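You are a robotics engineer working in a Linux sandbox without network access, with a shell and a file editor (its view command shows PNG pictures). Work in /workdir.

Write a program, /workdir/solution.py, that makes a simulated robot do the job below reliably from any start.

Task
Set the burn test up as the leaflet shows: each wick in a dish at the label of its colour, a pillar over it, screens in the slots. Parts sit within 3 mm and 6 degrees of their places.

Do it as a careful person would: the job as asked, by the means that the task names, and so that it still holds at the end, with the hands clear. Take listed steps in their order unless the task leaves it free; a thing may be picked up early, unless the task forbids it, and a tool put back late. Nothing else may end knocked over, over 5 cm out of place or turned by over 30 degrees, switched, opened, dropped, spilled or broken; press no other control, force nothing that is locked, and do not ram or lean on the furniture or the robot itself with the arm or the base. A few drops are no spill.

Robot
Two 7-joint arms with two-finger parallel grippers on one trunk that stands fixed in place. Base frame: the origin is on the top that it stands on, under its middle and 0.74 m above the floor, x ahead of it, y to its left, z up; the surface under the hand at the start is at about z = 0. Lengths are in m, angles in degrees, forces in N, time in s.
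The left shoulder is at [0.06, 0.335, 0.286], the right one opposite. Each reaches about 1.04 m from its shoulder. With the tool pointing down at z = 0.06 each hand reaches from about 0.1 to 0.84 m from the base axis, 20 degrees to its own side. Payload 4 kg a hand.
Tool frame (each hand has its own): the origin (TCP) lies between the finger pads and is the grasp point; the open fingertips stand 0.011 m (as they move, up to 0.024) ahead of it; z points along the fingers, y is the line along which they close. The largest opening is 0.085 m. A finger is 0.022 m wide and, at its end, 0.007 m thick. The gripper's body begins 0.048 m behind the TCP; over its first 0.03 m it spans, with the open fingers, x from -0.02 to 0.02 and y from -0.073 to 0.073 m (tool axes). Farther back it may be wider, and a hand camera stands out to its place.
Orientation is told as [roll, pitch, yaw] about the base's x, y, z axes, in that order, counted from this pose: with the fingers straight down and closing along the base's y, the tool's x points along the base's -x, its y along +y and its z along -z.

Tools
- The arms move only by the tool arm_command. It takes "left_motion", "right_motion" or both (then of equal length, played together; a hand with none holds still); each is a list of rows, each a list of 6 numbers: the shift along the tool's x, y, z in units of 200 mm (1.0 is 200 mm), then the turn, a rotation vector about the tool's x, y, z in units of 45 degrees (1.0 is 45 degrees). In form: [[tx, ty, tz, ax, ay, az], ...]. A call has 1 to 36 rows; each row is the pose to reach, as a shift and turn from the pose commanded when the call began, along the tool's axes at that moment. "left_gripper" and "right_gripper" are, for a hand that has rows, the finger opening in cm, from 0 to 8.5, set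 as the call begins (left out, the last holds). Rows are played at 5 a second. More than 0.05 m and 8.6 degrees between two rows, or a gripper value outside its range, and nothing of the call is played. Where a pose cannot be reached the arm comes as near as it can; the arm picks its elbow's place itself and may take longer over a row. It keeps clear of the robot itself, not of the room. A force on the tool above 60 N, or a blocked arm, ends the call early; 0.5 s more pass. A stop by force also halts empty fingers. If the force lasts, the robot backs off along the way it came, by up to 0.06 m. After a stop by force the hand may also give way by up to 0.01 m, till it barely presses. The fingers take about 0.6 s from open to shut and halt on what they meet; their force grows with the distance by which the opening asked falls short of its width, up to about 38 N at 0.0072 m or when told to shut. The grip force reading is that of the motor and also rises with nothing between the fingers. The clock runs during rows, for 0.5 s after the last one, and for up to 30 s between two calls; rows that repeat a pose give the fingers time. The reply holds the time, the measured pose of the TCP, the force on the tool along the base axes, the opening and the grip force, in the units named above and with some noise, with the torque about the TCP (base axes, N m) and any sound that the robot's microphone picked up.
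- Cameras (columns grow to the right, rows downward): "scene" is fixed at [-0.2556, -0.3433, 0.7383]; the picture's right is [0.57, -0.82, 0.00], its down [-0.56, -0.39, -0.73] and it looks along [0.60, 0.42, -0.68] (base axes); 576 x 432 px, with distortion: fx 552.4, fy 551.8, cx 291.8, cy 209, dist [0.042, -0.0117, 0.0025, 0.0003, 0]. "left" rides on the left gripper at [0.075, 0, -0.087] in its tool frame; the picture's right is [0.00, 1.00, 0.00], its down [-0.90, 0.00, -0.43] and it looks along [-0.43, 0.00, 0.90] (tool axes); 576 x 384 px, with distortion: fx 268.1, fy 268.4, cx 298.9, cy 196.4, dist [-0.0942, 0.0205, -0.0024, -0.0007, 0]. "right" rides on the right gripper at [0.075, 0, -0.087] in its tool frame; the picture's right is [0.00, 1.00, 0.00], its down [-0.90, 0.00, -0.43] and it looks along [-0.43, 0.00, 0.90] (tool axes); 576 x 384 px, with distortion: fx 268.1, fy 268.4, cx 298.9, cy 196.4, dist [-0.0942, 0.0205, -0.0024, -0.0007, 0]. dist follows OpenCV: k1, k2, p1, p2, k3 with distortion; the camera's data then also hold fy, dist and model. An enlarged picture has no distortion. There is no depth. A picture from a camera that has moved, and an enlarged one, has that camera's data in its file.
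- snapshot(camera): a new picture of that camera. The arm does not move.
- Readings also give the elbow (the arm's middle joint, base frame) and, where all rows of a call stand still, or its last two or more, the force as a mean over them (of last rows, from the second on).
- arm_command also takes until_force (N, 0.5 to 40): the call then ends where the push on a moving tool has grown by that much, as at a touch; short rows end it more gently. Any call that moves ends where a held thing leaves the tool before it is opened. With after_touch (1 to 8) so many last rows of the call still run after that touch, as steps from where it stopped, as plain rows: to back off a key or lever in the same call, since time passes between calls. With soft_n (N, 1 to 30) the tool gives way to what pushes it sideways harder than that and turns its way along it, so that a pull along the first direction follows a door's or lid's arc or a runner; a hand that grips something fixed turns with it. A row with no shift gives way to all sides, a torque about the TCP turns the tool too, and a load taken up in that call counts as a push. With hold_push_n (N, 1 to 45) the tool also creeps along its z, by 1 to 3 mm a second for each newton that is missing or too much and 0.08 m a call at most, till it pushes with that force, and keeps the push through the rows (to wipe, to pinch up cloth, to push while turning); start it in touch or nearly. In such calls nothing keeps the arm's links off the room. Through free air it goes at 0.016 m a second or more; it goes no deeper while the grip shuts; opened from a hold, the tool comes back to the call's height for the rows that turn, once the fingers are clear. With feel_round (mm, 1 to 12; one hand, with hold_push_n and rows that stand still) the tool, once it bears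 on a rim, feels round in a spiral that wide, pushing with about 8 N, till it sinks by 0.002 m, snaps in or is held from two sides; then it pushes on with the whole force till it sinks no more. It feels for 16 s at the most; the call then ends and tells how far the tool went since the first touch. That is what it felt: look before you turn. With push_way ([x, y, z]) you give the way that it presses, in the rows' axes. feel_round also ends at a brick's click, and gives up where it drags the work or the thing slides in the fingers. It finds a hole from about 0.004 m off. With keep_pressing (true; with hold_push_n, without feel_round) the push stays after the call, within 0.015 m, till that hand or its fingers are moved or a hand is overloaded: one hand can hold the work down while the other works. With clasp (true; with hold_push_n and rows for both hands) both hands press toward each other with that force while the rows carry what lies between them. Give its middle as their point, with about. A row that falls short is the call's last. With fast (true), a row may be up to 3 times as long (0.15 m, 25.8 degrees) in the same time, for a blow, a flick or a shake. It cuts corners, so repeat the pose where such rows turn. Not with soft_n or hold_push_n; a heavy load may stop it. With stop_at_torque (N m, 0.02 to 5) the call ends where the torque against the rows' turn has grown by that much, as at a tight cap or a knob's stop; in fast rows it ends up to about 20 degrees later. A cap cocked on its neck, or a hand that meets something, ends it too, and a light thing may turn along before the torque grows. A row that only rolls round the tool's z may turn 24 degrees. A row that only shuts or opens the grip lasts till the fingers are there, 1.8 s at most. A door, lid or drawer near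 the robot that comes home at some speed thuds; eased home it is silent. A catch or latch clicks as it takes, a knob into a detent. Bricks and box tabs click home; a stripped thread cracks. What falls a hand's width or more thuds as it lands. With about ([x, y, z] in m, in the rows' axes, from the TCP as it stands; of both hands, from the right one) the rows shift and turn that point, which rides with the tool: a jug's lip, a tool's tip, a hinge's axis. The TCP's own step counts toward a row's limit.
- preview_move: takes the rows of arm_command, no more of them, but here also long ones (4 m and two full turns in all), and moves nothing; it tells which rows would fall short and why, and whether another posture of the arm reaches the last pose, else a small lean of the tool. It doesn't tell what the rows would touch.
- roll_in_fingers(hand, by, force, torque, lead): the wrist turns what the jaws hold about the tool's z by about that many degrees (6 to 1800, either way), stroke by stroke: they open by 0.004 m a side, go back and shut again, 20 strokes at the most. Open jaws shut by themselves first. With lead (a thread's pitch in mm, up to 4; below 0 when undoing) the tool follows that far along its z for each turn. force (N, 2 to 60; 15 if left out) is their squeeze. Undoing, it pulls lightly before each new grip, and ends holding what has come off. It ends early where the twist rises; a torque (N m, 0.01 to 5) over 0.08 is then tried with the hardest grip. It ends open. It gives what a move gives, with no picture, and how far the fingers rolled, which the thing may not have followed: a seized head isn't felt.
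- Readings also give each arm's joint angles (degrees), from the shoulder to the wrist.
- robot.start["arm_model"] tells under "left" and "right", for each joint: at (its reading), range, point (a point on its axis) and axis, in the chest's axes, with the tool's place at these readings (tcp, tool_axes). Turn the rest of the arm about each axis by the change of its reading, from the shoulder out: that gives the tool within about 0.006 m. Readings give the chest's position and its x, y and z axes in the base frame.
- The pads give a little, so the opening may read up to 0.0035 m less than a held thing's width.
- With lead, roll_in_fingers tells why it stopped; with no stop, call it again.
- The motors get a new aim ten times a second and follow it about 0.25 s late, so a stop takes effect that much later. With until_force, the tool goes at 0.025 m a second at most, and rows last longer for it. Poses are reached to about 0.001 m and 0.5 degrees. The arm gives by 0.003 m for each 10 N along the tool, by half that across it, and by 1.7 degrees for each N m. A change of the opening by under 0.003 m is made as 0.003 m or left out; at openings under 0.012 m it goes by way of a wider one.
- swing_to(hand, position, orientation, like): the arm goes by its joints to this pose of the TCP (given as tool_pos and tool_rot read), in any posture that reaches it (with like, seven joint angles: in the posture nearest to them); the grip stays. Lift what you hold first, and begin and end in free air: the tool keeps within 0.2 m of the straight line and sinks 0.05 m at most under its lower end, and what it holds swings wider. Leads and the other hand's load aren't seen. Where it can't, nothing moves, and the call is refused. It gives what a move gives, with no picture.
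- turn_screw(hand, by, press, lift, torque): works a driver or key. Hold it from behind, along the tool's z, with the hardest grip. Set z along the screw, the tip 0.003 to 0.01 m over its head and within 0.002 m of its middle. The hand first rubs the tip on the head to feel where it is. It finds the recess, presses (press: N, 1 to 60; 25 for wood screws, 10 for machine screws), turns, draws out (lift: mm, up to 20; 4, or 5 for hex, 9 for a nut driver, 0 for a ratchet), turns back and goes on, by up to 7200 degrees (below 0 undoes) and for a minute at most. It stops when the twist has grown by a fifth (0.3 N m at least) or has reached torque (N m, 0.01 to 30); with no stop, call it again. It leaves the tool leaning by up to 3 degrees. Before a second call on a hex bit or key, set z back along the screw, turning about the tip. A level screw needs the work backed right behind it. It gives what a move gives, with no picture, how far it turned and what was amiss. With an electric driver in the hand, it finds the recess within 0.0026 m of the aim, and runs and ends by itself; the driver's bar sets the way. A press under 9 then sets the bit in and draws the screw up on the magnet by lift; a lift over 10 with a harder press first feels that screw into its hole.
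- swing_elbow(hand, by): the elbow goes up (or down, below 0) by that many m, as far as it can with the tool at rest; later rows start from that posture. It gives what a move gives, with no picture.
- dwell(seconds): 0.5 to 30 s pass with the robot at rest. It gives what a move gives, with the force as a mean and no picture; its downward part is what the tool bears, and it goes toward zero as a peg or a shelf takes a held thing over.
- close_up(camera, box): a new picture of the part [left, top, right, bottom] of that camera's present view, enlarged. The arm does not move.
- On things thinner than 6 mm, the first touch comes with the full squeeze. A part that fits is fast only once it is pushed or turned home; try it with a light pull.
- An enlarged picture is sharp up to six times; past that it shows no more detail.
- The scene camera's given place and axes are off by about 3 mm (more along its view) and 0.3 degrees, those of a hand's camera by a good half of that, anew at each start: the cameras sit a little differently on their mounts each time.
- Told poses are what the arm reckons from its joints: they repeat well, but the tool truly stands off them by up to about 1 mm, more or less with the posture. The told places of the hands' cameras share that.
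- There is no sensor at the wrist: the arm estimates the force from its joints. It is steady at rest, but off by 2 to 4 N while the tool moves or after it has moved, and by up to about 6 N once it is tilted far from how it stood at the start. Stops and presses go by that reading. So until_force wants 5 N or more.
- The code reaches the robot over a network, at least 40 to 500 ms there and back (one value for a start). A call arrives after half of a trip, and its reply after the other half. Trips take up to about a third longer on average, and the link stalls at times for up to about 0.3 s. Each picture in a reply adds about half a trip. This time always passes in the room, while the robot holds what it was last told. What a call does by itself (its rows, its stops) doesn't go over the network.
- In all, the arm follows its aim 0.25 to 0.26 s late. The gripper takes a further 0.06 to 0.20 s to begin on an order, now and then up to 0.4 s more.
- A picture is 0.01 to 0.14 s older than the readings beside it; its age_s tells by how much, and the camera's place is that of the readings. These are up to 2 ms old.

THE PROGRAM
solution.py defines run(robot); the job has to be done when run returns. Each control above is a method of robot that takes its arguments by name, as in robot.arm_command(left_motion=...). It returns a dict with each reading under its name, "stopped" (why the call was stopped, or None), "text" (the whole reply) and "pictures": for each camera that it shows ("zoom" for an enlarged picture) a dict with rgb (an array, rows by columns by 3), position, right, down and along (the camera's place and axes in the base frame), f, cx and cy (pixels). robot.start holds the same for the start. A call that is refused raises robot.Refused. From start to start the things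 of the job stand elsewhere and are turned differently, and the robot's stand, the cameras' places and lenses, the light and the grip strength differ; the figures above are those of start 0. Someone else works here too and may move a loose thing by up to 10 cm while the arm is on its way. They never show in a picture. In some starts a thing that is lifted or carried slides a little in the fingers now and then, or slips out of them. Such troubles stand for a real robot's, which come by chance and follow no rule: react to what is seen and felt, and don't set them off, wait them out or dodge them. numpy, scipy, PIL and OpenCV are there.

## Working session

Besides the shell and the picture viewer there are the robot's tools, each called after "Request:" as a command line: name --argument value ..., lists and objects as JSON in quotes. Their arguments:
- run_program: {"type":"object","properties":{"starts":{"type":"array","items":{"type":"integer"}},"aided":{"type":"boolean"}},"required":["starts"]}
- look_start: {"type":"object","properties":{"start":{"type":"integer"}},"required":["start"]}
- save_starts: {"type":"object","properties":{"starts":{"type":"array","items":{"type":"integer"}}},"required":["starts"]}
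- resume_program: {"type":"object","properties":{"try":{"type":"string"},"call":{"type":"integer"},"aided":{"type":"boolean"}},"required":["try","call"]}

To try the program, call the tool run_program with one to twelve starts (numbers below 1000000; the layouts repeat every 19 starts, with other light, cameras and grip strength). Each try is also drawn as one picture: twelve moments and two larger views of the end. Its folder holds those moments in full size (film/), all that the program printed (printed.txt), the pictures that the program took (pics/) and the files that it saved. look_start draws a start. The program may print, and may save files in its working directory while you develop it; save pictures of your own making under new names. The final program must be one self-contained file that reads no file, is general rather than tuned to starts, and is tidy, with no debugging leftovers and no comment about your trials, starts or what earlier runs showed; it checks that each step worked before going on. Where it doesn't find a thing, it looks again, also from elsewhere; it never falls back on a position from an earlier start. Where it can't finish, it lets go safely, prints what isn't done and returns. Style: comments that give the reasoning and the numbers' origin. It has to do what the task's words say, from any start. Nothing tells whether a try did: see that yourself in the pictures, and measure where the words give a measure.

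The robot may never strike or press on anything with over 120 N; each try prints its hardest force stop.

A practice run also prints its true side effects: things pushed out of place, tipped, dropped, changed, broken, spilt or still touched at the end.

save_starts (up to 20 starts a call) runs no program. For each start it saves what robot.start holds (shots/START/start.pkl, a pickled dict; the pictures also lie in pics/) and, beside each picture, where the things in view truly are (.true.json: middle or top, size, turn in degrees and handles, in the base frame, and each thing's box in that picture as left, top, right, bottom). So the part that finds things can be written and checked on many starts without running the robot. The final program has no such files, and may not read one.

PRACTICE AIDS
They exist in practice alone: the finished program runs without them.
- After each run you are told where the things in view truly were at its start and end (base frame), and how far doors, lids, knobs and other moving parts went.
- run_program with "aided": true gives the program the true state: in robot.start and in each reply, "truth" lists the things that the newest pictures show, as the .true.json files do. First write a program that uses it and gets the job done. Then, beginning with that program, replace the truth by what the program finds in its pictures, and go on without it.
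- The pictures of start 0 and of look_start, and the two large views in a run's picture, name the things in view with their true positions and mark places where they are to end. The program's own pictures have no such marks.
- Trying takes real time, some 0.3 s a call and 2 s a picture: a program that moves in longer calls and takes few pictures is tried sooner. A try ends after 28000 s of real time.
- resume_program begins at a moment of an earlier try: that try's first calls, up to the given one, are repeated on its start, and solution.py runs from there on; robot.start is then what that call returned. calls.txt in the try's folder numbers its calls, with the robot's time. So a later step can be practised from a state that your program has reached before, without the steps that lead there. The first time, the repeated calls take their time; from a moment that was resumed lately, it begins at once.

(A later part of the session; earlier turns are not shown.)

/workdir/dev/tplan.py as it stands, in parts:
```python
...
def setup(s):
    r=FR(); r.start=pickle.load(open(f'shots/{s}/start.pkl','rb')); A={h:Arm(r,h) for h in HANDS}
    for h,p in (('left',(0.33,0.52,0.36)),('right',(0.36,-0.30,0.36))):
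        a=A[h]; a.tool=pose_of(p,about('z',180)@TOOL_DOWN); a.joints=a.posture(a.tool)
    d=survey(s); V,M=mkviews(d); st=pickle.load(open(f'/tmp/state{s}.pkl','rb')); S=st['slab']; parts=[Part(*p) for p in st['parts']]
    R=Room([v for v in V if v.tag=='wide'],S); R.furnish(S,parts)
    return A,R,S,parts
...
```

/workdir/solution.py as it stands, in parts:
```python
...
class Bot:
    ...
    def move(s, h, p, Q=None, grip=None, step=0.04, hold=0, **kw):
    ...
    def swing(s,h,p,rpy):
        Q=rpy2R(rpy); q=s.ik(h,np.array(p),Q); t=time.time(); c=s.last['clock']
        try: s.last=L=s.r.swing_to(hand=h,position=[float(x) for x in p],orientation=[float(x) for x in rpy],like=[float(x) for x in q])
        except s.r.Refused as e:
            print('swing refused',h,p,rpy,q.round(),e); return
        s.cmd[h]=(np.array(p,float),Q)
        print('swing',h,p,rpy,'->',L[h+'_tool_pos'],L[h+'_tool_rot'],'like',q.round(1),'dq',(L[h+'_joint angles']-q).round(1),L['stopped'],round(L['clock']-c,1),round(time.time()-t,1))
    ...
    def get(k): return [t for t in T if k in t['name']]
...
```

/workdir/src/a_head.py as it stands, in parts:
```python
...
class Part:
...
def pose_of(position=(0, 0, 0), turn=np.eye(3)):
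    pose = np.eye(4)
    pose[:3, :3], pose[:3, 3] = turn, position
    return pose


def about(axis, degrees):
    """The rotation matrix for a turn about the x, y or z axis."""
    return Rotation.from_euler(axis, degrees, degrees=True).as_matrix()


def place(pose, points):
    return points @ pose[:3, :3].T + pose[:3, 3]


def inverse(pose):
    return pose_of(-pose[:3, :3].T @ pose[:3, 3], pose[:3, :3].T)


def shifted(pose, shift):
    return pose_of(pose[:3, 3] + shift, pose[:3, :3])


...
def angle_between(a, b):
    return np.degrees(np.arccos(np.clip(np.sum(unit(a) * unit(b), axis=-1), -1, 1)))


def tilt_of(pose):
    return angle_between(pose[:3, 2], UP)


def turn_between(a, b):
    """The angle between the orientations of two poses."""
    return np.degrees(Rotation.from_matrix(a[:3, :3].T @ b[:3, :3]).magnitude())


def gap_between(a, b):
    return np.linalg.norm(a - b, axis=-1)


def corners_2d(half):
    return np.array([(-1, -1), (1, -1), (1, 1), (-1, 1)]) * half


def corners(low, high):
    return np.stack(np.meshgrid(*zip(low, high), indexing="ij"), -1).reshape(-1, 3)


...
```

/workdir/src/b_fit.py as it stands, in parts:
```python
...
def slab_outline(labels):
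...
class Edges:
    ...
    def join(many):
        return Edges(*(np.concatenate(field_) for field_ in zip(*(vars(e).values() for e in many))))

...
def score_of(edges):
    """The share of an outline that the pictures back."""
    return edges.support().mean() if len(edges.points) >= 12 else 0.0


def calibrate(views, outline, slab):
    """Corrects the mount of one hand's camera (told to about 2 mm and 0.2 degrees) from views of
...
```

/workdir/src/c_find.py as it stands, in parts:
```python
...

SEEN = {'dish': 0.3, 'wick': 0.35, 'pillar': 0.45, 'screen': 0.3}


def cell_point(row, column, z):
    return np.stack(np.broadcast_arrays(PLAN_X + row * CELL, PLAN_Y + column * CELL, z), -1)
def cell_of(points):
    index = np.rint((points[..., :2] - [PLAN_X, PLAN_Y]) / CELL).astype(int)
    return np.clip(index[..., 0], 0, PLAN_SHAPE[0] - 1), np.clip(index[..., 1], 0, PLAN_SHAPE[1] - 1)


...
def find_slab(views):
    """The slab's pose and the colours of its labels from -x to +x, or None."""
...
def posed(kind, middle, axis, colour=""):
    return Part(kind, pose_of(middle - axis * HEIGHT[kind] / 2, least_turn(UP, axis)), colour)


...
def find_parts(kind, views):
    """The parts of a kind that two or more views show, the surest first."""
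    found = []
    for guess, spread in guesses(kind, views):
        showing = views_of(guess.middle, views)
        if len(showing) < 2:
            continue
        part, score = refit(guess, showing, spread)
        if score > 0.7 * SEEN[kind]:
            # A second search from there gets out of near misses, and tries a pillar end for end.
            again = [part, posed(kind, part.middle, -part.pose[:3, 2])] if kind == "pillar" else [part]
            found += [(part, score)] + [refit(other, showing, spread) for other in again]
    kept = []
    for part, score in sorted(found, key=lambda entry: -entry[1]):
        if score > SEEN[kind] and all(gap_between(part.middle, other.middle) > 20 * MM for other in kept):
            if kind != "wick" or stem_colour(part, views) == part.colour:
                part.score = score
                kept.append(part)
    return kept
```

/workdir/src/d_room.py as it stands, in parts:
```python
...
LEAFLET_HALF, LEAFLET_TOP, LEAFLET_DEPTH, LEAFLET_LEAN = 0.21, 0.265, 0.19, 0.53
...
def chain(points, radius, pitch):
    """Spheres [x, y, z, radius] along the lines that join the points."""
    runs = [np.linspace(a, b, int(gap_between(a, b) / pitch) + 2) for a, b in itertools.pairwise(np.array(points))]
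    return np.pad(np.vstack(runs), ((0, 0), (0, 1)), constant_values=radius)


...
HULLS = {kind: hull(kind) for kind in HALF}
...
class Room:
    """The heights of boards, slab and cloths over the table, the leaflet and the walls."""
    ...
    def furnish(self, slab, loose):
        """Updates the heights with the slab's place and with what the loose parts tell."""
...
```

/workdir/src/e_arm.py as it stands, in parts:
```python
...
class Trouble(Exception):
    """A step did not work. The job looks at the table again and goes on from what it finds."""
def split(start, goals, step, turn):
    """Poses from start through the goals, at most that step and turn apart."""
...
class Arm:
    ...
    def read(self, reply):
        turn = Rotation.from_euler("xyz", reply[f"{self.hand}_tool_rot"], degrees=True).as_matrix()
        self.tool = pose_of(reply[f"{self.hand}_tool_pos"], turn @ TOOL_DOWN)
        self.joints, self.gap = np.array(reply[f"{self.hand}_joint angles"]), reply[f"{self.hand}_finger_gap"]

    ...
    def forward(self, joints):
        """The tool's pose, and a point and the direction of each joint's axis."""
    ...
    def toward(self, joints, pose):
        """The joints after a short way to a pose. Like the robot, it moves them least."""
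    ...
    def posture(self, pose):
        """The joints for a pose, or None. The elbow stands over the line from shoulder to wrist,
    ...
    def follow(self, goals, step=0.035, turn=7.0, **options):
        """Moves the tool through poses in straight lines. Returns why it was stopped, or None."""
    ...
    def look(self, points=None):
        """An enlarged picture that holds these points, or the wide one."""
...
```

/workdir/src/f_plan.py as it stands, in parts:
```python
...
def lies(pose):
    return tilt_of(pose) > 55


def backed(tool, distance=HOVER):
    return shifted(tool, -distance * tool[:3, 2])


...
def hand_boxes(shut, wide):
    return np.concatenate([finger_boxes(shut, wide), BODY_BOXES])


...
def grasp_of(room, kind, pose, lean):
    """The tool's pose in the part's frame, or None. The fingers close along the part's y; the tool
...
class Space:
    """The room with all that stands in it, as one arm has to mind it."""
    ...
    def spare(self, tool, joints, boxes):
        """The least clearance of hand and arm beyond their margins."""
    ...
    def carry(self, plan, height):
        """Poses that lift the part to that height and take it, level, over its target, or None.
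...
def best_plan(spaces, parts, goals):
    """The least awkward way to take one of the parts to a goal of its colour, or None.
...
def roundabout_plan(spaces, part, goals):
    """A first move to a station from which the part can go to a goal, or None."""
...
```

```bash
cd /workdir; cat > src/g_job.py <<'E'


# ---------------------------------------------------------------------------------------------
# The job
# ---------------------------------------------------------------------------------------------
# Where the hands take their survey pictures, above all things, and where they wait.
SURVEY_HEIGHT = 0.32
SWEEPS = {"left": [(0.44, 0.48), (0.44, 0.30), (0.33, 0.26), (0.22, 0.30), (0.22, 0.48), (0.33, 0.52)],
          "right": [(0.44, -0.16), (0.44, 0.02), (0.33, 0.08), (0.22, 0.04), (0.22, -0.14), (0.33, -0.18)]}
PARKS = {"left": (0.33, 0.52, 0.36), "right": (0.36, -0.30, 0.36)}
OPEN = 85 * MM
TOUCH = 7  # N; the force reading is off by up to 4 N while the arm moves
# The height of what a part's foot has to pass on its way in: the slab, the dish's rim, the wick's tip.
ENTRY = {"dish": SLAB_TOP, "wick": SEATED["dish"] + HEIGHT["dish"], "pillar": SEATED["wick"] + HEIGHT["wick"],
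         "screen": SLAB_TOP}
# The task allows 3 mm and 6 degrees; the rest is left for the error of the check itself.
MOST_OFF, MOST_TILT = 2.2 * MM, 4.5
MOST_TROUBLES = 14


def upright_tool(position, heading=0):
    """The fingers straight down, and the camera on the side of that heading."""
    return pose_of(position, about("z", heading + 180) @ TOOL_DOWN)


def box_round(part, margin):
    half = HALF[part.kind] + margin
    return place(part.pose, corners((-half, -half, -margin), (half, half, HEIGHT[part.kind] + margin)))


def sits(part, goal):
    """Whether a part is at its place; a screen may face either way."""
    turned = angle_between(part.pose[:3, 0], goal.pose[:3, 0]) if part.kind == "screen" else 0
    return (part.colour == goal.colour and gap_between(part.middle, goal.middle) < MOST_OFF
            and max(tilt_of(part.pose), min(turned, 180 - turned)) < MOST_TILT)


class Job:
    def __init__(self, robot):
        self.robot, self.arms = robot, [Arm(robot, hand) for hand in HANDS]
        self.room, self.slabs, self.outline = None, {}, None
        # Seats are parts in the slab's frame, in the order of the leaflet.
        self.seats, self.filled, self.loose = [], set(), []
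        self.surveys = 0

    # What is known
    def on_slab(self, seat, slab=None):
        return Part(seat.kind, (self.slabs["left"] if slab is None else slab) @ seat.pose, seat.colour)

    def open_seats(self, kind=None):
        return [seat for seat in self.seats if seat not in self.filled and kind in (None, seat.kind)]

    def space(self, arm, without=None):
        parts = [part for part in self.loose if part is not without] + [self.on_slab(seat) for seat in self.filled]
        return Space(self.room, arm, self.other(arm), parts)

    def other(self, arm):
        return self.arms[arm is self.arms[0]]

    # Moving an empty hand
    def park(self, arm):
        goal = upright_tool(PARKS[arm.hand])
        if gap_between(arm.tool[:3, 3], goal[:3, 3]) > 0.01:
            self.travel(arm, goal)

    def travel(self, arm, goal):
        """Rises, swings over the goal and comes down to it, as low as the way is free."""
        space, boxes = self.space(arm), hand_boxes(arm.gap, arm.gap)
        for height in (0.16, 0.22, 0.28, 0.34):
            start, end = (shifted(pose, UP * max(height - pose[2, 3], 0)) for pose in (arm.aim, goal))
            like = arm.posture(end)
            if like is None:
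                continue
            risen = arm.joints
            for pose in split(arm.tool, [start], 0.03, 10):
                risen = arm.toward(risen, pose)
            # A swing turns all joints evenly, but only roughly so: it gets 15 mm more room.
            if all(space.spare(arm.forward(joints)[0], joints, boxes) > 15 * MM for joints in np.linspace(risen, like, 20)[1:]):
                if start[2, 3] > arm.aim[2, 3]:
                    arm.move([start])
                arm.swing(end, like)
                if end[2, 3] > goal[2, 3]:
                    arm.move([goal])
                return
        raise Trouble(f"the {arm.hand} arm finds no free way")

    # Looking
    def sweep(self, arm):
        """Wide pictures of the arm's half of the table; each new survey looks from other sides."""
        heading, views = (0, 40, -40)[self.surveys % 3], []
        poses = [upright_tool((x, y, SURVEY_HEIGHT), heading) for x, y in SWEEPS[arm.hand]]
        arm.follow([shifted(arm.aim, UP * max(SURVEY_HEIGHT - arm.aim[2, 3], 0))], **{f"{arm.hand}_gripper": 100 * OPEN})
        arm.swing(poses[0], arm.posture(poses[0]))
        for pose in poses:
            arm.follow([pose])
            views.append(arm.look())
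        arm.follow([upright_tool(PARKS[arm.hand])])
        return views

    def circle(self, arm, height):
        """Wide pictures of the slab from three sides."""
        self.park(self.other(arm))
        arm.grip(OPEN)
        views = []
        for heading in (80, 0, -80):
            pose = upright_tool(self.slabs[arm.hand][:3, 3] + height * UP, heading)
            if self.space(arm).cost(pose, hand_boxes(OPEN, OPEN)) < np.inf:
                self.travel(arm, pose)
                views.append(arm.look())
        return views

    def survey(self):
        """Finds the slab and all parts that are not known to be in their places."""
        views = [view for arm in self.arms for view in self.sweep(arm)]
        self.surveys += 1
        found = find_slab(views)
        if not found:
            raise Trouble("the slab is not in sight")
        slab, labels = found
        if not self.seats:
            self.room, self.outline = Room(views, slab), slab_outline(labels)
            self.seats = [Part(kind, pose_of((x, RECESS_Y, SEATED[kind])), colour if kind == "wick" else "")
                          for kind in ("dish", "wick", "pillar") for x, colour in zip(RECESS_X, labels)]
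            self.seats += [Part("screen", pose_of((x, SLOT_Y, SEATED["screen"]), about("z", 90))) for x in SLOT_X]
        if not self.slabs or gap_between(*(place(pose, corners_2d(SLAB_HALF) @ np.eye(2, 3)) for pose in (slab, self.slabs["left"]))).max() > 4 * MM:
            self.slabs = dict.fromkeys(HANDS, slab)
            for arm in self.arms:
                own = [view for view in views if view.hand == arm.hand] + self.circle(arm, 0.16)
                self.slabs[arm.hand] = calibrate(own, self.outline, slab)
        self.loose, placed = [], [self.on_slab(seat) for seat in self.filled]
        for kind in HALF:
            wanted = [seat.colour for seat in self.open_seats(kind)]
            for part in find_parts(kind, views) if wanted else []:
                known = any(other.kind == kind and gap_between(other.middle, part.middle) < 15 * MM for other in placed)
                if part.colour in wanted and not known and self.room.holds(part):
                    wanted.remove(part.colour)
                    self.loose.append(part)
        self.room.furnish(slab, self.loose)
        self.loose = [self.room.rested(part) for part in self.loose]
        for part in list(self.loose):
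            if part.kind == "pillar" and lies(part.pose):
                self.tell_ends(part)

    def tell_ends(self, pillar):
        """Looks at one end of a lying pillar from 36 degrees, to see whether the funnel is there."""
        heading = np.degrees(np.arctan2(pillar.pose[1, 2], pillar.pose[0, 2]))
        poses = [upright_tool(pillar.middle + about("z", way) @ [0.1, 0, 0.15], way)
                 for way in heading + np.array([0, 30, -30, 180, 150, 210])]
        cost, arm, pose = min(((self.space(arm).cost(pose, hand_boxes(OPEN, OPEN)), arm, pose)
                               for arm in self.arms for pose in poses), key=lambda option: option[0])
        if cost < np.inf:
            self.park(self.other(arm))
            self.travel(arm, pose)
            view = arm.look(box_round(pillar, 8 * MM))
            both = [pillar, posed("pillar", pillar.middle, -pillar.pose[:3, 2])]
            pillar.pose = max((refit(part, [view], (2, 2, 0.5, 0.5, 0.5, 3)) for part in both), key=lambda fit_: fit_[1])[0].pose

    def slab_in(self, views, hidden_by=()):
        """The slab as one hand sees it just now. Only its part in the pictures is exact."""
        known = self.slabs[views[0].hand]
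        slab, edges = fit(self.outline, known, views, (1.5, 1.5, 0.3, 0, 0, 0.3), known[:3, 3], hidden_by=hidden_by)
        if score_of(edges) < 0.3:
            raise Trouble("the slab is not where it was")
        return slab

    def sighted(self, part, view):
        """The part as a close picture shows it. What rests flat has a known height and tilt."""
        flat = tilt_of(part.pose) < 1 or lies(part.pose)
        seen, score = refit(part, [view], (3, 3, 0.7, 0.7, 0.7, 2) if flat else (3, 3, 2, 2, 2, 2))
        if score < SEEN_CLOSE:
            raise Trouble(f"the {part.name} is not where it was")
        return seen

    # Handling
    def take(self, plan):
        """Looks at the part from close by, and grips it."""
        arm, grip = plan.arm, GRIPS[plan.part.kind]
        self.park(self.other(arm))
        self.travel(arm, backed(plan.source @ plan.grasp))
        arm.grip(OPEN)
        seen = self.sighted(plan.part, arm.look(box_round(plan.part, 8 * MM)))
        plan.source = seen.pose @ inverse(plan.part.pose) @ plan.source
        grasp = grasp_of(self.room, seen.kind, plan.source, plan.lean)
        plan.grasp = plan.grasp if grasp is None else grasp
        pick = plan.source @ plan.grasp
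        arm.move([backed(pick)], **{f"{arm.hand}_gripper": 100 * grip.wide})
        if lies(seen.pose) and seen.kind == "wick":
            # The stem lies under 6 mm high, and the arm's height is only good to 1 mm: feel the ground.
            arm.move([shifted(pick, 2 * MM * UP)], step=0.005, until_force=TOUCH + 3)
            arm.follow([shifted(pick, -4 * MM * UP)], step=0.6 * MM, until_force=TOUCH)
            arm.move([shifted(arm.aim, FLOOR * UP)])
        else:
            arm.move([pick], step=0.005, until_force=TOUCH + 3)
        plan.grasp = inverse(plan.source) @ arm.tool
        arm.grip(grip.shut)
        if not self.holds(plan):
            raise Trouble(f"the fingers missed the {seen.name}")

    @staticmethod
    def holds(plan):
        """Empty fingers reach the opening asked; the pads give by up to 3.5 mm."""
        grip = GRIPS[plan.part.kind]
        return grip.shut + 1.2 * MM < plan.arm.gap < grip.width + 2.5 * MM

    def measure(self, plan, target, slide):
        """Updates the grasp from a picture of the held part over its seat, and returns the target
        as that picture shows it. slide is how far the part may have moved in the pads' plane."""
        arm = plan.arm
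        held = Part(plan.part.kind, arm.tool @ inverse(plan.grasp), plan.part.colour)
        view = arm.look(np.vstack([box_round(held, 5 * MM), target[:3, 3] + corners((-0.05, -0.05, 0.01), (0.05, 0.05, 0.01))]))
        held.pose = view.tool @ inverse(plan.grasp)
        held, score = refit(held, [view], (slide, 0.4, slide, 0.5, 2 * slide, 0.5), view.tool[:3, :3])
        if not self.holds(plan) or score < SEEN_CLOSE:
            raise Trouble(f"the {held.name} is not in the fingers as it was")
        plan.grasp = inverse(held.pose) @ view.tool
        slab = self.slab_in([view], [place(held.pose, HULLS[held.kind])])
        return slab @ inverse(self.slabs["left"]) @ plan.target

    def lower(self, plan, target):
        """Lets the part down by touch, to 2 mm past the target. Returns how high its foot stays over that."""
        arm = plan.arm
        way = (arm.tool @ inverse(plan.grasp))[2, 3] - target[2, 3] + 2 * MM
        arm.follow([shifted(arm.aim, -way * UP)], step=max(way / 35, 1.5 * MM), until_force=TOUCH)
        return (arm.tool @ inverse(plan.grasp))[2, 3] - target[2, 3]

    def seat(self, plan):
        """Brings the held part from over its seat into it."""
        arm, kind, target = plan.arm, plan.part.kind, plan.target
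        over = UP * (ENTRY[kind] + 5 * MM - SEATED[kind])
        for _ in range(5):
            for slide in (3, 1):
                target = self.measure(plan, target, slide)
                arm.move([shifted(target, over) @ plan.grasp])
            if self.lower(plan, target) < 2.5 * MM:
                return
            arm.move([shifted(target, over + 5 * MM * UP) @ plan.grasp])
        raise Trouble(f"the {plan.part.name} does not go in")

    def put_back(self, plan):
        """Takes a held part back along its way and sets it down where it came from."""
        arm = plan.arm
        nearest = np.argmin([gap_between(pose[:2, 3], arm.tool[:2, 3]) for pose in plan.carry])
        arm.follow([*plan.carry[nearest::-1], shifted(plan.source, 20 * MM * UP) @ plan.grasp], until_force=TOUCH + 8)
        self.lower(plan, plan.source)

    def release(self, plan):
        """Opens at rest, draws back along the fingers, and opens wide to clear the camera's view."""
        arm, grip = plan.arm, GRIPS[plan.part.kind]
        arm.grip(grip.wide)
        arm.follow([backed(arm.aim)], step=0.015)
        arm.grip(OPEN)

    def transfer(self, plan, seat):
        """Takes a part to its seat or, without one, to a station, and looks how it ended up."""
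        arm = plan.arm
        try:
            self.take(plan)
            arm.move(plan.carry, step=0.025, turn=6)
            if seat:
                self.seat(plan)
            else:
                arm.move([shifted(plan.target, 12 * MM * UP) @ plan.grasp])
                self.lower(plan, plan.target)
        except (Trouble, self.robot.Refused):
            if self.holds(plan):
                self.put_back(plan)
            if arm.gap < OPEN - 5 * MM:
                self.release(plan)
            raise
        self.release(plan)
        self.loose.remove(plan.part)
        put = Part(plan.goal.kind, plan.target, plan.goal.colour)
        view = arm.look(box_round(put, 40 * MM if seat else 15 * MM))
        if not seat:
            self.loose.append(self.room.rested(self.sighted(put, view)))
        elif not self.confirm(seat, [view], self.slab_in([view], [place(put.pose, HULLS[put.kind])])):
            raise Trouble(f"the {put.name} does not sit right")

    def confirm(self, seat, views, slab):
        """Records whether the pictures show a seat's part sitting in it."""
        goal = self.on_slab(seat, slab)
        seen, score = refit(goal, views, (1.5, 1.5, 1.5, 3, 3, 1))
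        self.filled.discard(seat)
        if score > SEEN_CLOSE and sits(seen, goal):
            self.filled.add(seat)
        return seat in self.filled

    def step(self):
        """Moves one part of the kind that is due."""
        kind = self.open_seats()[0].kind
        seats = {self.on_slab(seat): seat for seat in self.open_seats(kind)}
        parts = [part for part in self.loose if part.kind == kind]
        if not parts:
            raise Trouble(f"a {self.open_seats()[0].name} is not in sight")

        def spaces(part):
            return [self.space(arm, part) for arm in self.arms]

        # A lying part needs more room at its place, so it goes before its neighbours.
        lying = [part for part in parts if lies(part.pose)]
        plans = itertools.chain((best_plan(spaces, lying, list(seats)),),
                                (roundabout_plan(spaces, part, list(seats)) for part in lying),
                                (best_plan(spaces, [part for part in parts if part not in lying], list(seats)),),
                                (roundabout_plan(spaces, part, list(seats)) for part in parts if part not in lying))
        plan = next(filter(None, plans), None)
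        if not plan:
            raise Trouble(f"no free way to move a {kind}")
        self.transfer(plan, seats.get(plan.goal))

    def check(self):
        """Looks at the finished slab from three sides. Dishes and wicks are caught under the pillars."""
        middle = self.slabs["left"][:3, 3]
        views = self.circle(min(self.arms, key=lambda arm: abs(gap_between(arm.model_points[0], middle) - 0.4)), 0.2)
        slab = self.slab_in(views)
        for seat in self.seats:
            if seat.kind in ("pillar", "screen") and not self.confirm(seat, views, slab):
                raise Trouble(f"a {seat.name} does not sit right")

    def work(self):
        self.survey()
        while self.open_seats():
            self.step()
        self.check()


def run(robot):
    job = Job(robot)
    for _ in range(MOST_TROUBLES):
        try:
            job.work()
            break
        except (Trouble, robot.Refused) as trouble:
            print(f"Trouble: {trouble}")
    for arm in job.arms:
        arm.follow([shifted(arm.aim, UP * max(SURVEY_HEIGHT - arm.aim[2, 3], 0))])
    if job.seats and not job.open_seats():
        print("The burn test is set up.")
    else:
        print("Not done:", ", ".join(seat.name for seat in job.open_seats()) or "all of it")
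E
python3 - <<'E'
s=open('src/d_room.py').read()
s+='''
    def holds(self, part):
        """Whether a part can be there; the leaflet has pictures of parts."""
        along, ahead, _ = place(inverse(self.leaflet), part.middle)
        return ahead > 0 or abs(along) > LEAFLET_HALF

    def rested(self, part):
        """The part set square on the ground, if it is as near to that as the survey's error."""
        pose = part.pose
        if tilt_of(pose) < 3 and part.kind != "screen":
            pose = posed(part.kind, part.middle, UP).pose
        points = place(pose, HULLS[part.kind])
        under = self.heights[cell_of(points)]
        gap = np.min(points[:, 2] - under) - STEM_R * (part.kind == "wick" and tilt_of(pose) > 3) / 2
        flat = np.ptp(under) == 0
        return Part(part.kind, shifted(pose, -gap * UP) if flat and abs(gap) < 4 * MM else pose, part.colour)
'''
open('src/d_room.py','w').write(s)
s=open('src/c_find.py').read()
s=s.replace('''

SEEN = {'dish': 0.3, 'wick': 0.35, 'pillar': 0.45, 'screen': 0.3}
''','''# The evidence from which a part counts as seen: between what real parts get and what cloth, wood
# grain or print get. Close pictures show less clutter.
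SEEN, SEEN_CLOSE = {"dish": 0.41, "wick": 0.56, "pillar": 0.57, "screen": 0.48}, 0.4
''').replace("                part.score = score\n","").replace("if score > 0.7 * SEEN[kind]:","if score > 0.55 * SEEN[kind]:")
open('src/c_find.py','w').write(s)
E
cat > dev/dbg.py <<'E'


# ======================= development logging (not part of the solution) =======================
import pickle, time, traceback, builtins
np.set_printoptions(suppress=True, linewidth=200, precision=1)
_LOG=[]; _SHOTS=[]; _ST={'clock':0,'truth':None,'job':None,'tag':''}
def _log(*a): _LOG.append('%6.1f '%_ST['clock']+' '.join(str(x) for x in a))
def _flush():
    open('log.txt','w').write('\n'.join(_LOG)+'\n'); pickle.dump(_SHOTS,open('looks.pkl','wb'))
def _mm(v): return (np.asarray(v)*1000).round(1)
class _Robot:
    def __init__(s,r): s.r=r; s.start=r.start; s.Refused=r.Refused; s.n=0
    def __getattr__(s,k):
        f=getattr(s.r,k)
        def g(**kw):
            s.n+=1
            try: rep=f(**kw)
            except s.r.Refused as e: _log('REFUSED',k,e); raise
            _ST['clock']=rep.get('clock',_ST['clock']); _ST['rep']=rep
            if 'truth' in rep and rep.get('pictures'): _ST['truth']=rep['truth']
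            if k=='close_up': _ST['pic']=rep['pictures']['zoom']
            if rep.get('stopped') and 'as much as was asked' not in rep['stopped']: _log('  STOPPED',rep['stopped'][:200])
            t=rep.get('text','')
            for w in ('thud','sound','click','crack'):
                if w in t and k!='close_up': i=t.index(w); _log('  TEXT',t[max(0,i-60):i+80].replace('\n',' ')); break
            return rep
        return g
def _true(part):
    key={'dish':'drip dish','wick':part.colour+' test wick','pillar':'pillar','screen':'draught'}[part.kind]
    c=[t for t in _ST['truth'] or [] if key in t['name']]
    if not c: return ''
    t=min(c,key=lambda t:gap_between(np.array(t['centre']),part.middle))
    return 'err %s tilt %.1f/%s'%(_mm(part.middle-t['centre']),tilt_of(part.pose),t['tilt'])+(' yaw %.1f/%s'%(np.degrees(np.arctan2(part.pose[1,0],part.pose[0,0])),t['yaw']) if part.kind=='screen' else '')
def _wrap(cls,name,after=None,before=None):
    f=getattr(cls,name)
    def g(self,*a,**k):
        if before: before(self,*a,**k)
        r=f(self,*a,**k)
        if after: after(r,self,*a,**k)
        return r
    setattr(cls,name,g)
def _fol(r,arm,goals,**k):
    rep=_ST['rep']; e=_mm(arm.tool[:3,3]-goals[-1][:3,3])
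    if _ST['tag']!='sweep': _log('   mv#%d'%arm.robot.n,arm.hand[0],_mm(arm.tool[:3,3]),'e',e,'%.1fdeg'%turn_between(arm.tool,goals[-1]),'F',np.array(rep[arm.hand+'_contact_force']),'gap %.1f'%(arm.gap*1000),'q',arm.joints.round().astype(int),'TOUCH' if r and 'asked' in r else r or '')
_wrap(Arm,'follow',_fol)
_wrap(Arm,'swing',lambda r,arm,pose,like:_log('   swing#%d'%arm.robot.n,arm.hand[0],_mm(pose[:3,3]),'dq %.0f'%np.abs(arm.joints-like).max()))
def _look(v,arm,*a):
    p=dict(_ST['pic']); p['png']=cv2.imencode('.jpg',p.pop('rgb'),[cv2.IMWRITE_JPEG_QUALITY,96])[1]; v.id=len(_SHOTS)
    _SHOTS.append(dict(pic=p,hand=arm.hand,tool=v.tool,gap=arm.gap,mount=arm.mount.copy(),truth=_ST['truth'],tag=_ST['tag'],fits=[]))
_wrap(Arm,'look',_look)
_refit=refit
def refit(part,views,spread,*a,**k):
    r=_refit(part,views,spread,*a,**k)
    if _ST['tag'] not in('sweep','find'):
        _log('  fit v%d'%views[0].id,part.name,'%.2f'%r[1],'moved',_mm(r[0].middle-part.middle),'%.1fdeg'%turn_between(r[0].pose,part.pose),_true(r[0]))
        for v in views: _SHOTS[v.id]['fits'].append((part.kind,part.colour,part.pose.copy(),r[0].pose.copy(),spread,a))
    return r
_find_parts=find_parts
def find_parts(kind,views):
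    _ST['tag']='find'; r=_find_parts(kind,views); _ST['tag']=''; return r
_fit=fit
def fit(outline,pose,views,*a,**k):
    r=_fit(outline,pose,views,*a,**k)
    if _ST['job'] and outline is _ST['job'].outline:
        _log('  slab v%d %.2f n%d'%(views[0].id,score_of(r[1]),len(r[1].points)),_mm(r[0][:3,3]-pose[:3,3]),'%.2fdeg'%turn_between(r[0],pose))
        for v in views: _SHOTS[v.id]['slab']=r[0]
    return r
def _tag(t): return lambda *a,**k:_ST.update(tag=t)
_wrap(Job,'sweep',_tag(''),_tag('sweep'))
def _surv(r,job):
    _ST['job']=job; _log('SURVEY',[(p.name,_mm(p.middle).round().tolist(),round(tilt_of(p.pose))) for p in job.loose]); _flush()
    pickle.dump(dict(slabs=job.slabs,mounts={a.hand:a.mount for a in job.arms},loose=[(p.kind,p.pose,p.colour) for p in job.loose]),open('state%d.pkl'%job.surveys,'wb'))
_wrap(Job,'survey',_surv)
def _tr(job,plan,seat): _ST['tag']=plan.part.name; _log('PLAN',plan.part.name,plan.arm.hand,'lean',plan.lean,'tilt %.0f cost %.1f'%(tilt_of(plan.source),plan.cost),_mm(plan.part.middle),'->',_mm(plan.goal.middle),'' if seat else 'STATION'); _flush()
_wrap(Job,'transfer',None,_tr)
_wrap(Job,'lower',lambda r,*a,**k:_log('  lower -> %.1f'%(r*1000)))
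_wrap(Job,'check',None,lambda job:(_log('CHECK'),_ST.update(tag='check')))
def print(*a): _log('PRINT',*a); builtins.print('%.0f'%_ST['clock'],*[str(x)[:150] for x in a])
_run=run
def run(robot):
    try: _run(_Robot(robot))
    except BaseException: _log(traceback.format_exc()); raise
    finally: _flush()
E
cat > dev/mk.sh <<'E'
#!/bin/bash
cd /workdir; if [ "$1" = final ]; then cat src/*.py > solution.py; else cat src/*.py dev/dbg.py $1 > solution.py; fi; python3 -c "import ast;ast.parse(open('/workdir/solution.py').read())"
E
chmod +x dev/mk.sh; dev/mk.sh
cat > dev/p3.py <<'E'
__name__='x'
exec(open('dev/tplan.py').read())
for s in range(19):
    A,R,S,parts=setup(s); o=[]
    for h,g in (HANDS,HANDS[::-1]):
        sp=Space(R,A[h],A[g],[])
        o.append([round(sp.cost(upright_tool(S[:3,3]+0.16*UP,hd),hand_boxes(OPEN,OPEN)),1) for hd in (80,0,-80)])
    print(s,np.array(o).tolist())
for h in HANDS:
    for hd in (0,40,-40): print(h,hd,A[h].posture(upright_tool((*SWEEPS[h][0],0.32),hd)).round())
E
python3 dev/p3.py
```

```text
0 [[0.5, 0.1, 0.2], [0.0, 0.1, 0.9]]
1 [[0.4, 0.2, 0.2], [0.0, 0.1, 1.0]]
2 [[0.8, 0.1, 0.1], [0.0, 0.1, 0.9]]
3 [[0.6, 0.1, 0.1], [0.0, 0.1, 0.9]]
4 [[0.9, 0.4, 0.4], [0.0, 0.1, 0.9]]
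5 [[0.5, 0.2, 0.2], [0.0, 0.1, 0.9]]
6 [[0.4, 0.2, 0.2], [0.0, 0.1, 1.0]]
7 [[0.4, 0.1, 0.2], [0.0, 0.1, 1.0]]
8 [[0.8, 0.4, 0.4], [0.0, 0.1, 1.1]]
9 [[0.9, 0.5, 0.5], [0.0, 0.1, 0.9]]
10 [[0.7, 0.4, 0.4], [0.0, 0.1, 1.1]]
11 [[0.4, 0.2, 0.2], [0.0, 0.1, 1.0]]
12 [[0.6, 0.1, 0.1], [0.0, 0.1, 0.8]]
13 [[0.5, 0.2, 0.3], [0.0, 0.1, 1.0]]
14 [[0.5, 0.2, 0.2], [0.0, 0.1, 0.9]]
15 [[0.9, 0.6, 0.6], [0.0, 0.1, 1.0]]
16 [[0.4, 0.2, 0.2], [0.0, 0.1, 0.9]]
17 [[0.8, 0.3, 0.3], [0.0, 0.1, 1.1]]
18 [[1.0, 0.3, 0.3], [0.0, 0.1, 1.0]]
left 0 [-21.  14.   0.  88.  -0.  78.  22.]
left 40 [-21.  14.   0.  88.  -0.  78. -18.]
left -40 [-21.  14.   0.  88.  -0.  78.  62.]
right 0 [ 24.  15.   0.  87.  -0.  78. -24.]
right 40 [24. 15.  0. 87. -0. 78. 16.]
right -40 [ 24.  15.   0.  87.  -0.  78. -64.]
```

```bash
cd /workdir; python3 - <<'E'
s=open('src/g_job.py').read()
s=s.replace('''    def park(self, arm):
        goal = upright_tool(PARKS[arm.hand])
        if gap_between(arm.tool[:3, 3], goal[:3, 3]) > 0.01:
            self.travel(arm, goal)
''','''    @staticmethod
    def parked(arm):
        return gap_between(arm.tool[:3, 3], PARKS[arm.hand]) < 0.01

    def park(self, arm):
        if not self.parked(arm):
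            self.travel(arm, upright_tool(PARKS[arm.hand]))
''')
s=s.replace("views = [view for arm in self.arms for view in self.sweep(arm)]","views = [view for arm in sorted(self.arms, key=self.parked) for view in self.sweep(arm)]")
a=s.index("        lying = [part for part in parts if lies"); b=s.index("    def check(self):")
s=s[:a]+'''        for group in ([part for part in parts if lies(part.pose) == lying] for lying in (True, False)):
            detours = (roundabout_plan(spaces, part, list(seats)) for part in group)
            plan = best_plan(spaces, group, list(seats)) or next(filter(None, detours), None)
            if plan:
                return self.transfer(plan, seats.get(plan.goal))
        raise Trouble(f"there is no free way to move a {kind}")

'''+s[b:]
s=s.replace("MOST_TROUBLES = 14","MOST_TROUBLES = 4")
open('src/g_job.py','w').write(s)
E
dev/mk.sh
```

```text
(no output)
```

Request:
run_program --starts '[5]' --aided true

```text
start 5: the program ran to its end; ended at 525 s after 266 calls; force stops 0; side effects: none; picture: runs/012_start5/film.png
truly, at the start (base frame, m): burn test slab middle [0.309, 0.172, 0.012], turned -170.0 degrees; drip dish middle [0.224, 0.339, 0.019], turned 157.0 degrees; red test wick middle [0.237, 0.417, 0.043], turned -118.0 degrees; test pillar middle [0.24, -0.127, 0.035], turned -89.0 degrees; drip dish middle [0.367, 0.302, 0.019], turned 74.0 degrees; green test wick middle [0.4, 0.41, 0.043], turned -35.0 degrees; test pillar middle [0.275, -0.229, 0.035], turned -56.0 degrees; drip dish middle [0.449, 0.301, 0.019], turned -177.0 degrees; blue test wick middle [0.463, 0.386, 0.043], turned 16.0 degrees; test pillar middle [0.299, -0.17, 0.035], turned -89.0 degrees; draught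 screen middle [0.364, -0.169, 0.057], turned -89.0 degrees; draught screen middle [0.429, -0.167, 0.057], turned -89.0 degrees; green t-shirt middle [0.344, -0.393, 0.036], its own corners (two of the hem, then the upper outer ends) [[0.264, -0.39, 0.003], [0.339, -0.371, 0.002], [0.362, -0.493, 0.001], [0.284, -0.322, 0.003]], the middle of its top edge [0.437, -0.447, 0.002], 18% lying open; burn test leaflet middle [0.631, 0.065, 0.133], turned -90.0 degrees; screen board middle [0.331, -0.17, 0.014], turned -89.0 degrees; dish board middle [0.343, 0.364, 0.005], turned -95.0 degrees
truly, at the end (base frame, m): burn test slab middle [0.309, 0.172, 0.012], turned -170.0 degrees; drip dish middle [0.224, 0.339, 0.019], turned 157.0 degrees; red test wick middle [0.237, 0.417, 0.043], turned -118.0 degrees; test pillar middle [0.24, -0.127, 0.035], turned -89.0 degrees; drip dish middle [0.367, 0.302, 0.019], turned 74.0 degrees; green test wick middle [0.4, 0.41, 0.043], turned -35.0 degrees; test pillar middle [0.275, -0.229, 0.035], turned -56.0 degrees; drip dish middle [0.454, 0.3, 0.019], turned -175.0 degrees; blue test wick middle [0.463, 0.386, 0.043], turned 16.0 degrees; test pillar middle [0.299, -0.17, 0.035], turned -89.0 degrees; draught screen middle [0.364, -0.169, 0.057], turned -89.0 degrees; draught screen middle [0.429, -0.167, 0.057], turned -89.0 degrees; green t-shirt middle [0.344, -0.393, 0.036], its own corners (two of the hem, then the upper outer ends) [[0.264, -0.39, 0.003], [0.339, -0.371, 0.002], [0.362, -0.493, 0.001], [0.284, -0.322, 0.003]], the middle of its top edge [0.437, -0.447, 0.002], 18% lying open; dish board middle [0.343, 0.364, 0.005], turned -95.0 degrees; burn test leaflet middle [0.631, 0.065, 0.133], turned -90.0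 degrees; screen board middle [0.331, -0.17, 0.014], turned -89.0 degrees
98 Trouble: the right arm finds no free way
255 Trouble: the dish does not go in
389 Trouble: the dish does not go in
520 Trouble: the dish does not go in
525 Not done: dish, dish, dish, red wick, green wick, blue wick, pillar, pillar, pillar, screen, screen
```

```bash
cd /workdir; cut -c1-220 runs/012_start5/log.txt | head -90
```

```text
   8.4    swing#2 l [440. 480. 320.] dq 2
  36.0    swing#17 r [ 440. -160.  320.] dq 2
  56.9    mv#31 l [329.6 520.  359.5] e [-0.4  0.  -0.5] 0.1deg F [-0.3 -0.6 -1.3] gap 85.1 q [-6  2 31 95 -1 83 37] 
  65.5    swing#32 l [313.  170.2 160. ] dq 2
  71.4    swing#34 l [313.  170.2 160. ] dq 2
  77.3    swing#36 l [313.  170.2 160. ] dq 2
  82.0    swing#38 l [330. 520. 360.] dq 13
  83.8    mv#39 r [ 359.9 -299.7  360. ] e [-0.1  0.3  0. ] 0.2deg F [1.1 0.5 0.4] gap 85.1 q [25 -2 19 99  1 83 -6] 
  86.8    swing#40 r [313.  170.2 160. ] dq 1
  92.5    swing#42 r [313.  170.2 160. ] dq 0
  97.8    swing#44 r [313.  170.2 160. ] dq 1
  97.8 SURVEY [('dish', [450.0, 300.0, 19.0], 0), ('dish', [368.0, 302.0, 19.0], 0), ('dish', [224.0, 339.0, 18.0], 0), ('blue wick', [464.0, 386.0, 43.0], 0), ('red wick', [238.0, 417.0, 43.0], 0), ('green wick', [400.0
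  97.8 PLAN dish right lean 0 tilt 0 cost 0.2 [367.5 302.   18.6] -> [211.7 147.6  25. ] 
  97.8 PRINT Trouble: the right arm finds no free way
 125.8    swing#47 r [ 440. -160.  320.] dq 2
 148.2    swing#62 l [440. 480. 320.] dq 2
 165.3 SURVEY [('dish', [450.0, 300.0, 19.0], 0), ('dish', [368.0, 302.0, 19.0], 0), ('dish', [224.0, 339.0, 19.0], 0), ('blue wick', [464.0, 386.0, 43.0], 0), ('green wick', [400.0, 410.0, 43.0], 0), ('red wick', [238.0
 165.3 PLAN dish left lean 0 tilt 0 cost 0.3 [449.5 300.3  18.8] -> [408.9 180.7  25. ] 
 185.1    swing#76 l [449.5 300.3 160. ] dq 0
 186.6    mv#77 l [449.6 300.3  89. ] e [ 0.1  0.  -0.5] 0.1deg F [-0.8  1.8 -1.9] gap 85.1 q [  4  29   0 115   0  36  -4] 
 188.3    mv#78 l [449.2 300.5  89.5] e [-0.3  0.2  0. ] 0.1deg F [-0.6  0.9 -2. ] gap 85.1 q [  4  29   0 115   0  36  -4] 
 188.3   fit v30 dish 0.78 moved [-0.2 -0.  -0.2] 0.2deg err [ 0.3 -0.7 -0.5] tilt 0.2/0
 190.2    mv#80 l [449.2 300.5  89.4] e [-0.3  0.3  0.2] 0.3deg F [-0.6  1.  -1.8] gap 68.4 q [  4  29   0 115   0  36  -4] 
 193.3    mv#81 l [449.1 300.2  39. ] e [-0.3 -0.1 -0.2] 0.2deg F [-0.9  1.  -1.1] gap 68.4 q [  4  36   0 117   0  27  -4] 
 196.0    mv#82 l [449.2 300.2  39.2] e [-0.2 -0.1 -0. ] 0.3deg F [-0.6  1.  -0.5] gap 54.0 q [  4  36   0 117   0  27  -4] 
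 199.4    mv#83 l [408.3 179.7  75.9] e [-0.6 -1.   0.2] 0.1deg F [ 0.4  1.5 -1.8] gap 54.0 q [ 20  30  -4 117   4  33  -7] 
 199.4   fit v31 dish 0.80 moved [-0.8  0.4 -0.3] 0.5deg err [-0.2 -0.9 -0.3] tilt 0.8/0
 199.4   slab v31 0.76 n73 [-0.1  0.   0.1] 0.06deg
 201.1    mv#85 l [409.4 180.4  59.3] e [ 0.2  0.1 -0.6] 0.3deg F [-2.6 -0.8 -2.2] gap 54.0 q [ 20  32  -4 118   5  29  -7] 
 201.1   fit v32 dish 0.80 moved [-0. -0. -0.] 0.0deg err [-1.1 -0.7 -0.4] tilt 0.1/0
 201.1   slab v32 0.78 n72 [-0.3  0.1  0.1] 0.03deg
 202.9    mv#87 l [409.4 180.3  59.8] e [ 0.4 -0.1 -0.1] 0.2deg F [-2.7 -0.7 -2.3] gap 54.0 q [ 20  32  -4 118   4  29  -7] 
 205.8    mv#88 l [408.3 181.   50.1] e [-0.7  0.6  6.1] 0.2deg F [ 0.3  2.7 -3.1] gap 54.0 q [ 20  33  -4 119   5  27  -7] TOUCH
 205.8   lower -> 4.2
 206.9    mv#89 l [408.9 179.8  64.9] e [-0.1 -0.6 -0. ] 0.4deg F [ 0.6  1.2 -2.5] gap 54.0 q [ 20  31  -4 118   5  30  -7] 
 206.9   fit v33 dish 0.79 moved [ 0.2 -0.  -0. ] 8.0deg err [-0.7 -0.6 -1. ] tilt 8.0/9
 206.9   slab v33 0.77 n75 [-0.1 -0.1  0. ] 0.03deg
 209.1    mv#91 l [412.5 178.9  59.4] e [ 0.7 -0.3 -0.3] 0.4deg F [-1.6  2.2  1.2] gap 54.0 q [ 20  36  -5 110   4  41  -6] 
 209.1   fit v34 dish 0.77 moved [ 0. -0. -0.] 0.1deg err [-1.  -1.1 -0.8] tilt 0.4/1
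 209.1   slab v34 0.77 n73 [-0.1 -0.4  0. ] 0.02deg
 210.8    mv#93 l [412.4 178.6  60.1] e [ 0.6 -0.4  0.4] 0.5deg F [-1.9  1.2  0.4] gap 54.0 q [ 20  36  -5 110   4  41  -6] 
 213.5    mv#94 l [412.6 178.4  53. ] e [ 0.8 -0.6  9.7] 0.5deg F [-1.7  1.2 -1.6] gap 54.0 q [ 20  37  -4 110   4  40  -6] TOUCH
 213.5   lower -> 7.3
 214.6    mv#95 l [411.7 178.7  64.9] e [-0.1 -0.3  0.2] 0.3deg F [0.6 0.  0.7] gap 54.0 q [ 20  36  -4 110   4  43  -6] 
 214.6   fit v35 dish 0.75 moved [-0.  -0.   0.1] 4.1deg err [-0.3  0.3 -1. ] tilt 4.0/5
 214.6   slab v35 0.76 n78 [-0.1  0.1  0.1] 0.03deg
 216.4    mv#97 l [413.6 179.2  59.4] e [0.5 0.3 0.1] 0.5deg F [-0.2  1.1 -2. ] gap 54.0 q [ 20  39  -5 105   3  48  -6] 
 216.4   fit v36 dish 0.71 moved [ 0.  -0.   0.1] 0.1deg err [-1.2 -0.6 -0.9] tilt 0.3/0
 216.4   slab v36 0.78 n78 [-0.2 -0.1  0.1] 0.03deg
 218.2    mv#99 l [412.9 179.   59.6] e [-0.1  0.2  0.4] 0.3deg F [ 0.1  1.9 -2.4] gap 54.0 q [ 20  39  -5 105   3  48  -6] 
 221.0    mv#100 l [412.  179.2  49.9] e [-1.   0.4  7.1] 0.4deg F [-0.9  1.7 -2.3] gap 54.0 q [ 20  40  -4 106   3  47  -6] TOUCH
 221.0   lower -> 4.7
 222.1    mv#101 l [413.9 178.2  63.9] e [ 0.9 -0.6 -0.3] 0.3deg F [-2.2 -0.1 -1.7] gap 54.0 q [ 20  38  -4 105   4  49  -6] 
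 222.1   fit v37 dish 0.75 moved [-0.   0.  -0.1] 8.4deg err [-1.  -0.1 -1.1] tilt 8.4/9
 222.1   slab v37 0.79 n85 [-0.1 -0.  -0. ] 0.03deg
 224.1    mv#103 l [416.5 176.9  58.4] e [ 0.7 -0.8  0.1] 0.1deg F [-2.6  0.7 -1.1] gap 54.0 q [20 44 -4 96  3 60 -5] 
 224.1   fit v38 dish 0.76 moved [ 0.1 -0.   0. ] 0.0deg err [-1.1  0.2 -1.3] tilt 0.2/1
 224.1   slab v38 0.81 n93 [-0.1 -0.2  0.1] 0.03deg
 225.9    mv#105 l [416.3 176.8  58.5] e [ 0.6 -0.8  0.2] 0.2deg F [-2.9  0.3 -0.6] gap 54.0 q [20 44 -4 96  3 60 -5] 
 228.3    mv#106 l [416.4 177.1  52.3] e [ 0.7 -0.5 10.1] 0.2deg F [-1.8  1.6  1.5] gap 54.0 q [20 44 -4 96  3 59 -5] TOUCH
 228.3   lower -> 7.9
 229.4    mv#107 l [416.2 177.1  63.1] e [ 0.5 -0.5 -0.2] 0.3deg F [-1.6  1.7 -2. ] gap 54.0 q [20 44 -4 96  3 61 -5] 
 229.4   fit v39 dish 0.73 moved [ 0. -0.  0.] 0.4deg err [-1.7 -0.5 -0.5] tilt 0.3/1
 229.4   slab v39 0.80 n102 [-0.2 -0.2  0.2] 0.03deg
 231.2    mv#109 l [415.4 178.   58.1] e [-0.3  0.4 -0.3] 0.2deg F [-1.5  1.1 -1. ] gap 54.0 q [20 44 -4 96  3 60 -5] 
 231.2   fit v40 dish 0.74 moved [-0.  0. -0.] 0.0deg err [-1.   0.2 -1.2] tilt 0.2/1
 231.2   slab v40 0.81 n96 [-0.  -0.1  0.1] 0.02deg
 233.0    mv#111 l [415.5 177.9  58.3] e [-0.4  0.3 -0. ] 0.2deg F [-1.4  1.  -0.8] gap 54.0 q [20 44 -4 96  3 60 -5] 
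 235.8    mv#112 l [415.3 178.2  50.3] e [-0.6  0.6  7.9] 0.3deg F [-2.  -0.1 -1.1] gap 54.0 q [20 45 -4 96  3 59 -5] TOUCH
 235.8   lower -> 5.9
 236.9    mv#113 l [416.1 177.1  63.7] e [ 0.2 -0.5  0.4] 0.7deg F [-0.7  0.1 -0.9] gap 54.0 q [20 44 -4 95  3 62 -5] 
 244.4    mv#114 l [456.7 299.9  58.1] e [-0.3 -0.1  0.4] 0.6deg F [-2.1 -0.6 -0.9] gap 54.0 q [ 4 45  0 93 -1 63 -3] 
 248.3    mv#115 l [457.4 299.9  37.5] e [ 0.4 -0.1  2.2] 0.7deg F [-1.5  1.2  4. ] gap 54.0 q [ 4 48  0 93 -1 60 -3] 
 248.3   lower -> -0.2
 250.6    mv#116 l [457.4 299.9  37.4] e [ 0.4 -0.1  2.1] 0.6deg F [-1.6  1.2  0.2] gap 68.0 q [ 4 48  0 93 -1 60 -3] 
 252.4    mv#117 l [475.1 299.6  82.5] e [0.6 0.1 0.4] 0.6deg F [-0.2  1.3 -1.9] gap 68.0 q [ 4 45  0 88 -1 68 -3] 
 254.6    mv#118 l [475.  299.5  82.2] e [0.5 0.  0.1] 0.6deg F [-0.3  1.3 -1.2] gap 84.8 q [ 4 45  0 88 -1 68 -3] 
 254.6 PRINT Trouble: the dish does not go in
 261.4    swing#120 l [440. 480. 320.] dq 1
 283.3    swing#135 r [ 440. -160.  320.] dq 0
 300.1 SURVEY [('dish', [451.0, 300.0, 19.0], 0), ('dish', [367.0, 302.0, 18.0], 0), ('dish', [224.0, 339.0, 19.0], 0), ('blue wick', [464.0, 385.0, 43.0], 0), ('red wick', [238.0, 417.0, 42.0], 0), ('green wick', [400.0
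 300.1 PLAN dish left lean 0 tilt 0 cost 0.3 [451.1 299.7  18.7] -> [408.9 180.7  25. ] 
 320.7    swing#149 l [451.1 299.7 160. ] dq 1
 322.3    mv#150 l [451.1 299.7  88.8] e [ 0.  -0.  -0.6] 0.1deg F [-1.2  2.5 -0.6] gap 84.8 q [  5  29   1 114   0  36  -4] 
 324.1    mv#151 l [451.  299.7  88.9] e [-0.1 -0.  -0.5] 0.1deg F [-1.1  2.4 -0.7] gap 84.8 q [  5  29   1 115   0  36  -4] 
 324.1   fit v53 dish 0.81 moved [-0.1 -0.1  0.1] 0.3deg err [ 0.  -0.3 -0.2] tilt 0.3/0
 326.4    mv#153 l [451.  299.8  88.8] e [-0.4  0.1 -0.7] 0.2deg F [-1.4  2.2 -0.9] gap 68.0 q [  4  30   0 114  -1  36  -3] 
 329.6    mv#154 l [450.1 300.   39.1] e [-1.   0.3 -0.4] 0.2deg F [-1.9  0.1 -1.7] gap 68.0 q [  4  36   0 116  -1  28  -3] 
 331.6    mv#155 l [451.  299.7  39.4] e [-0.1  0.  -0.1] 0.2deg F [-3.2  1.2 -0.7] gap 54.0 q [  4  36   0 116  -1  28  -3] 
 334.9    mv#156 l [408.9 180.1  75.7] e [-0.  -0.6  0. ] 0.3deg F [-1.2  1.2 -1.8] gap 54.0 q [ 20  30  -4 117   4  32  -6] 
```

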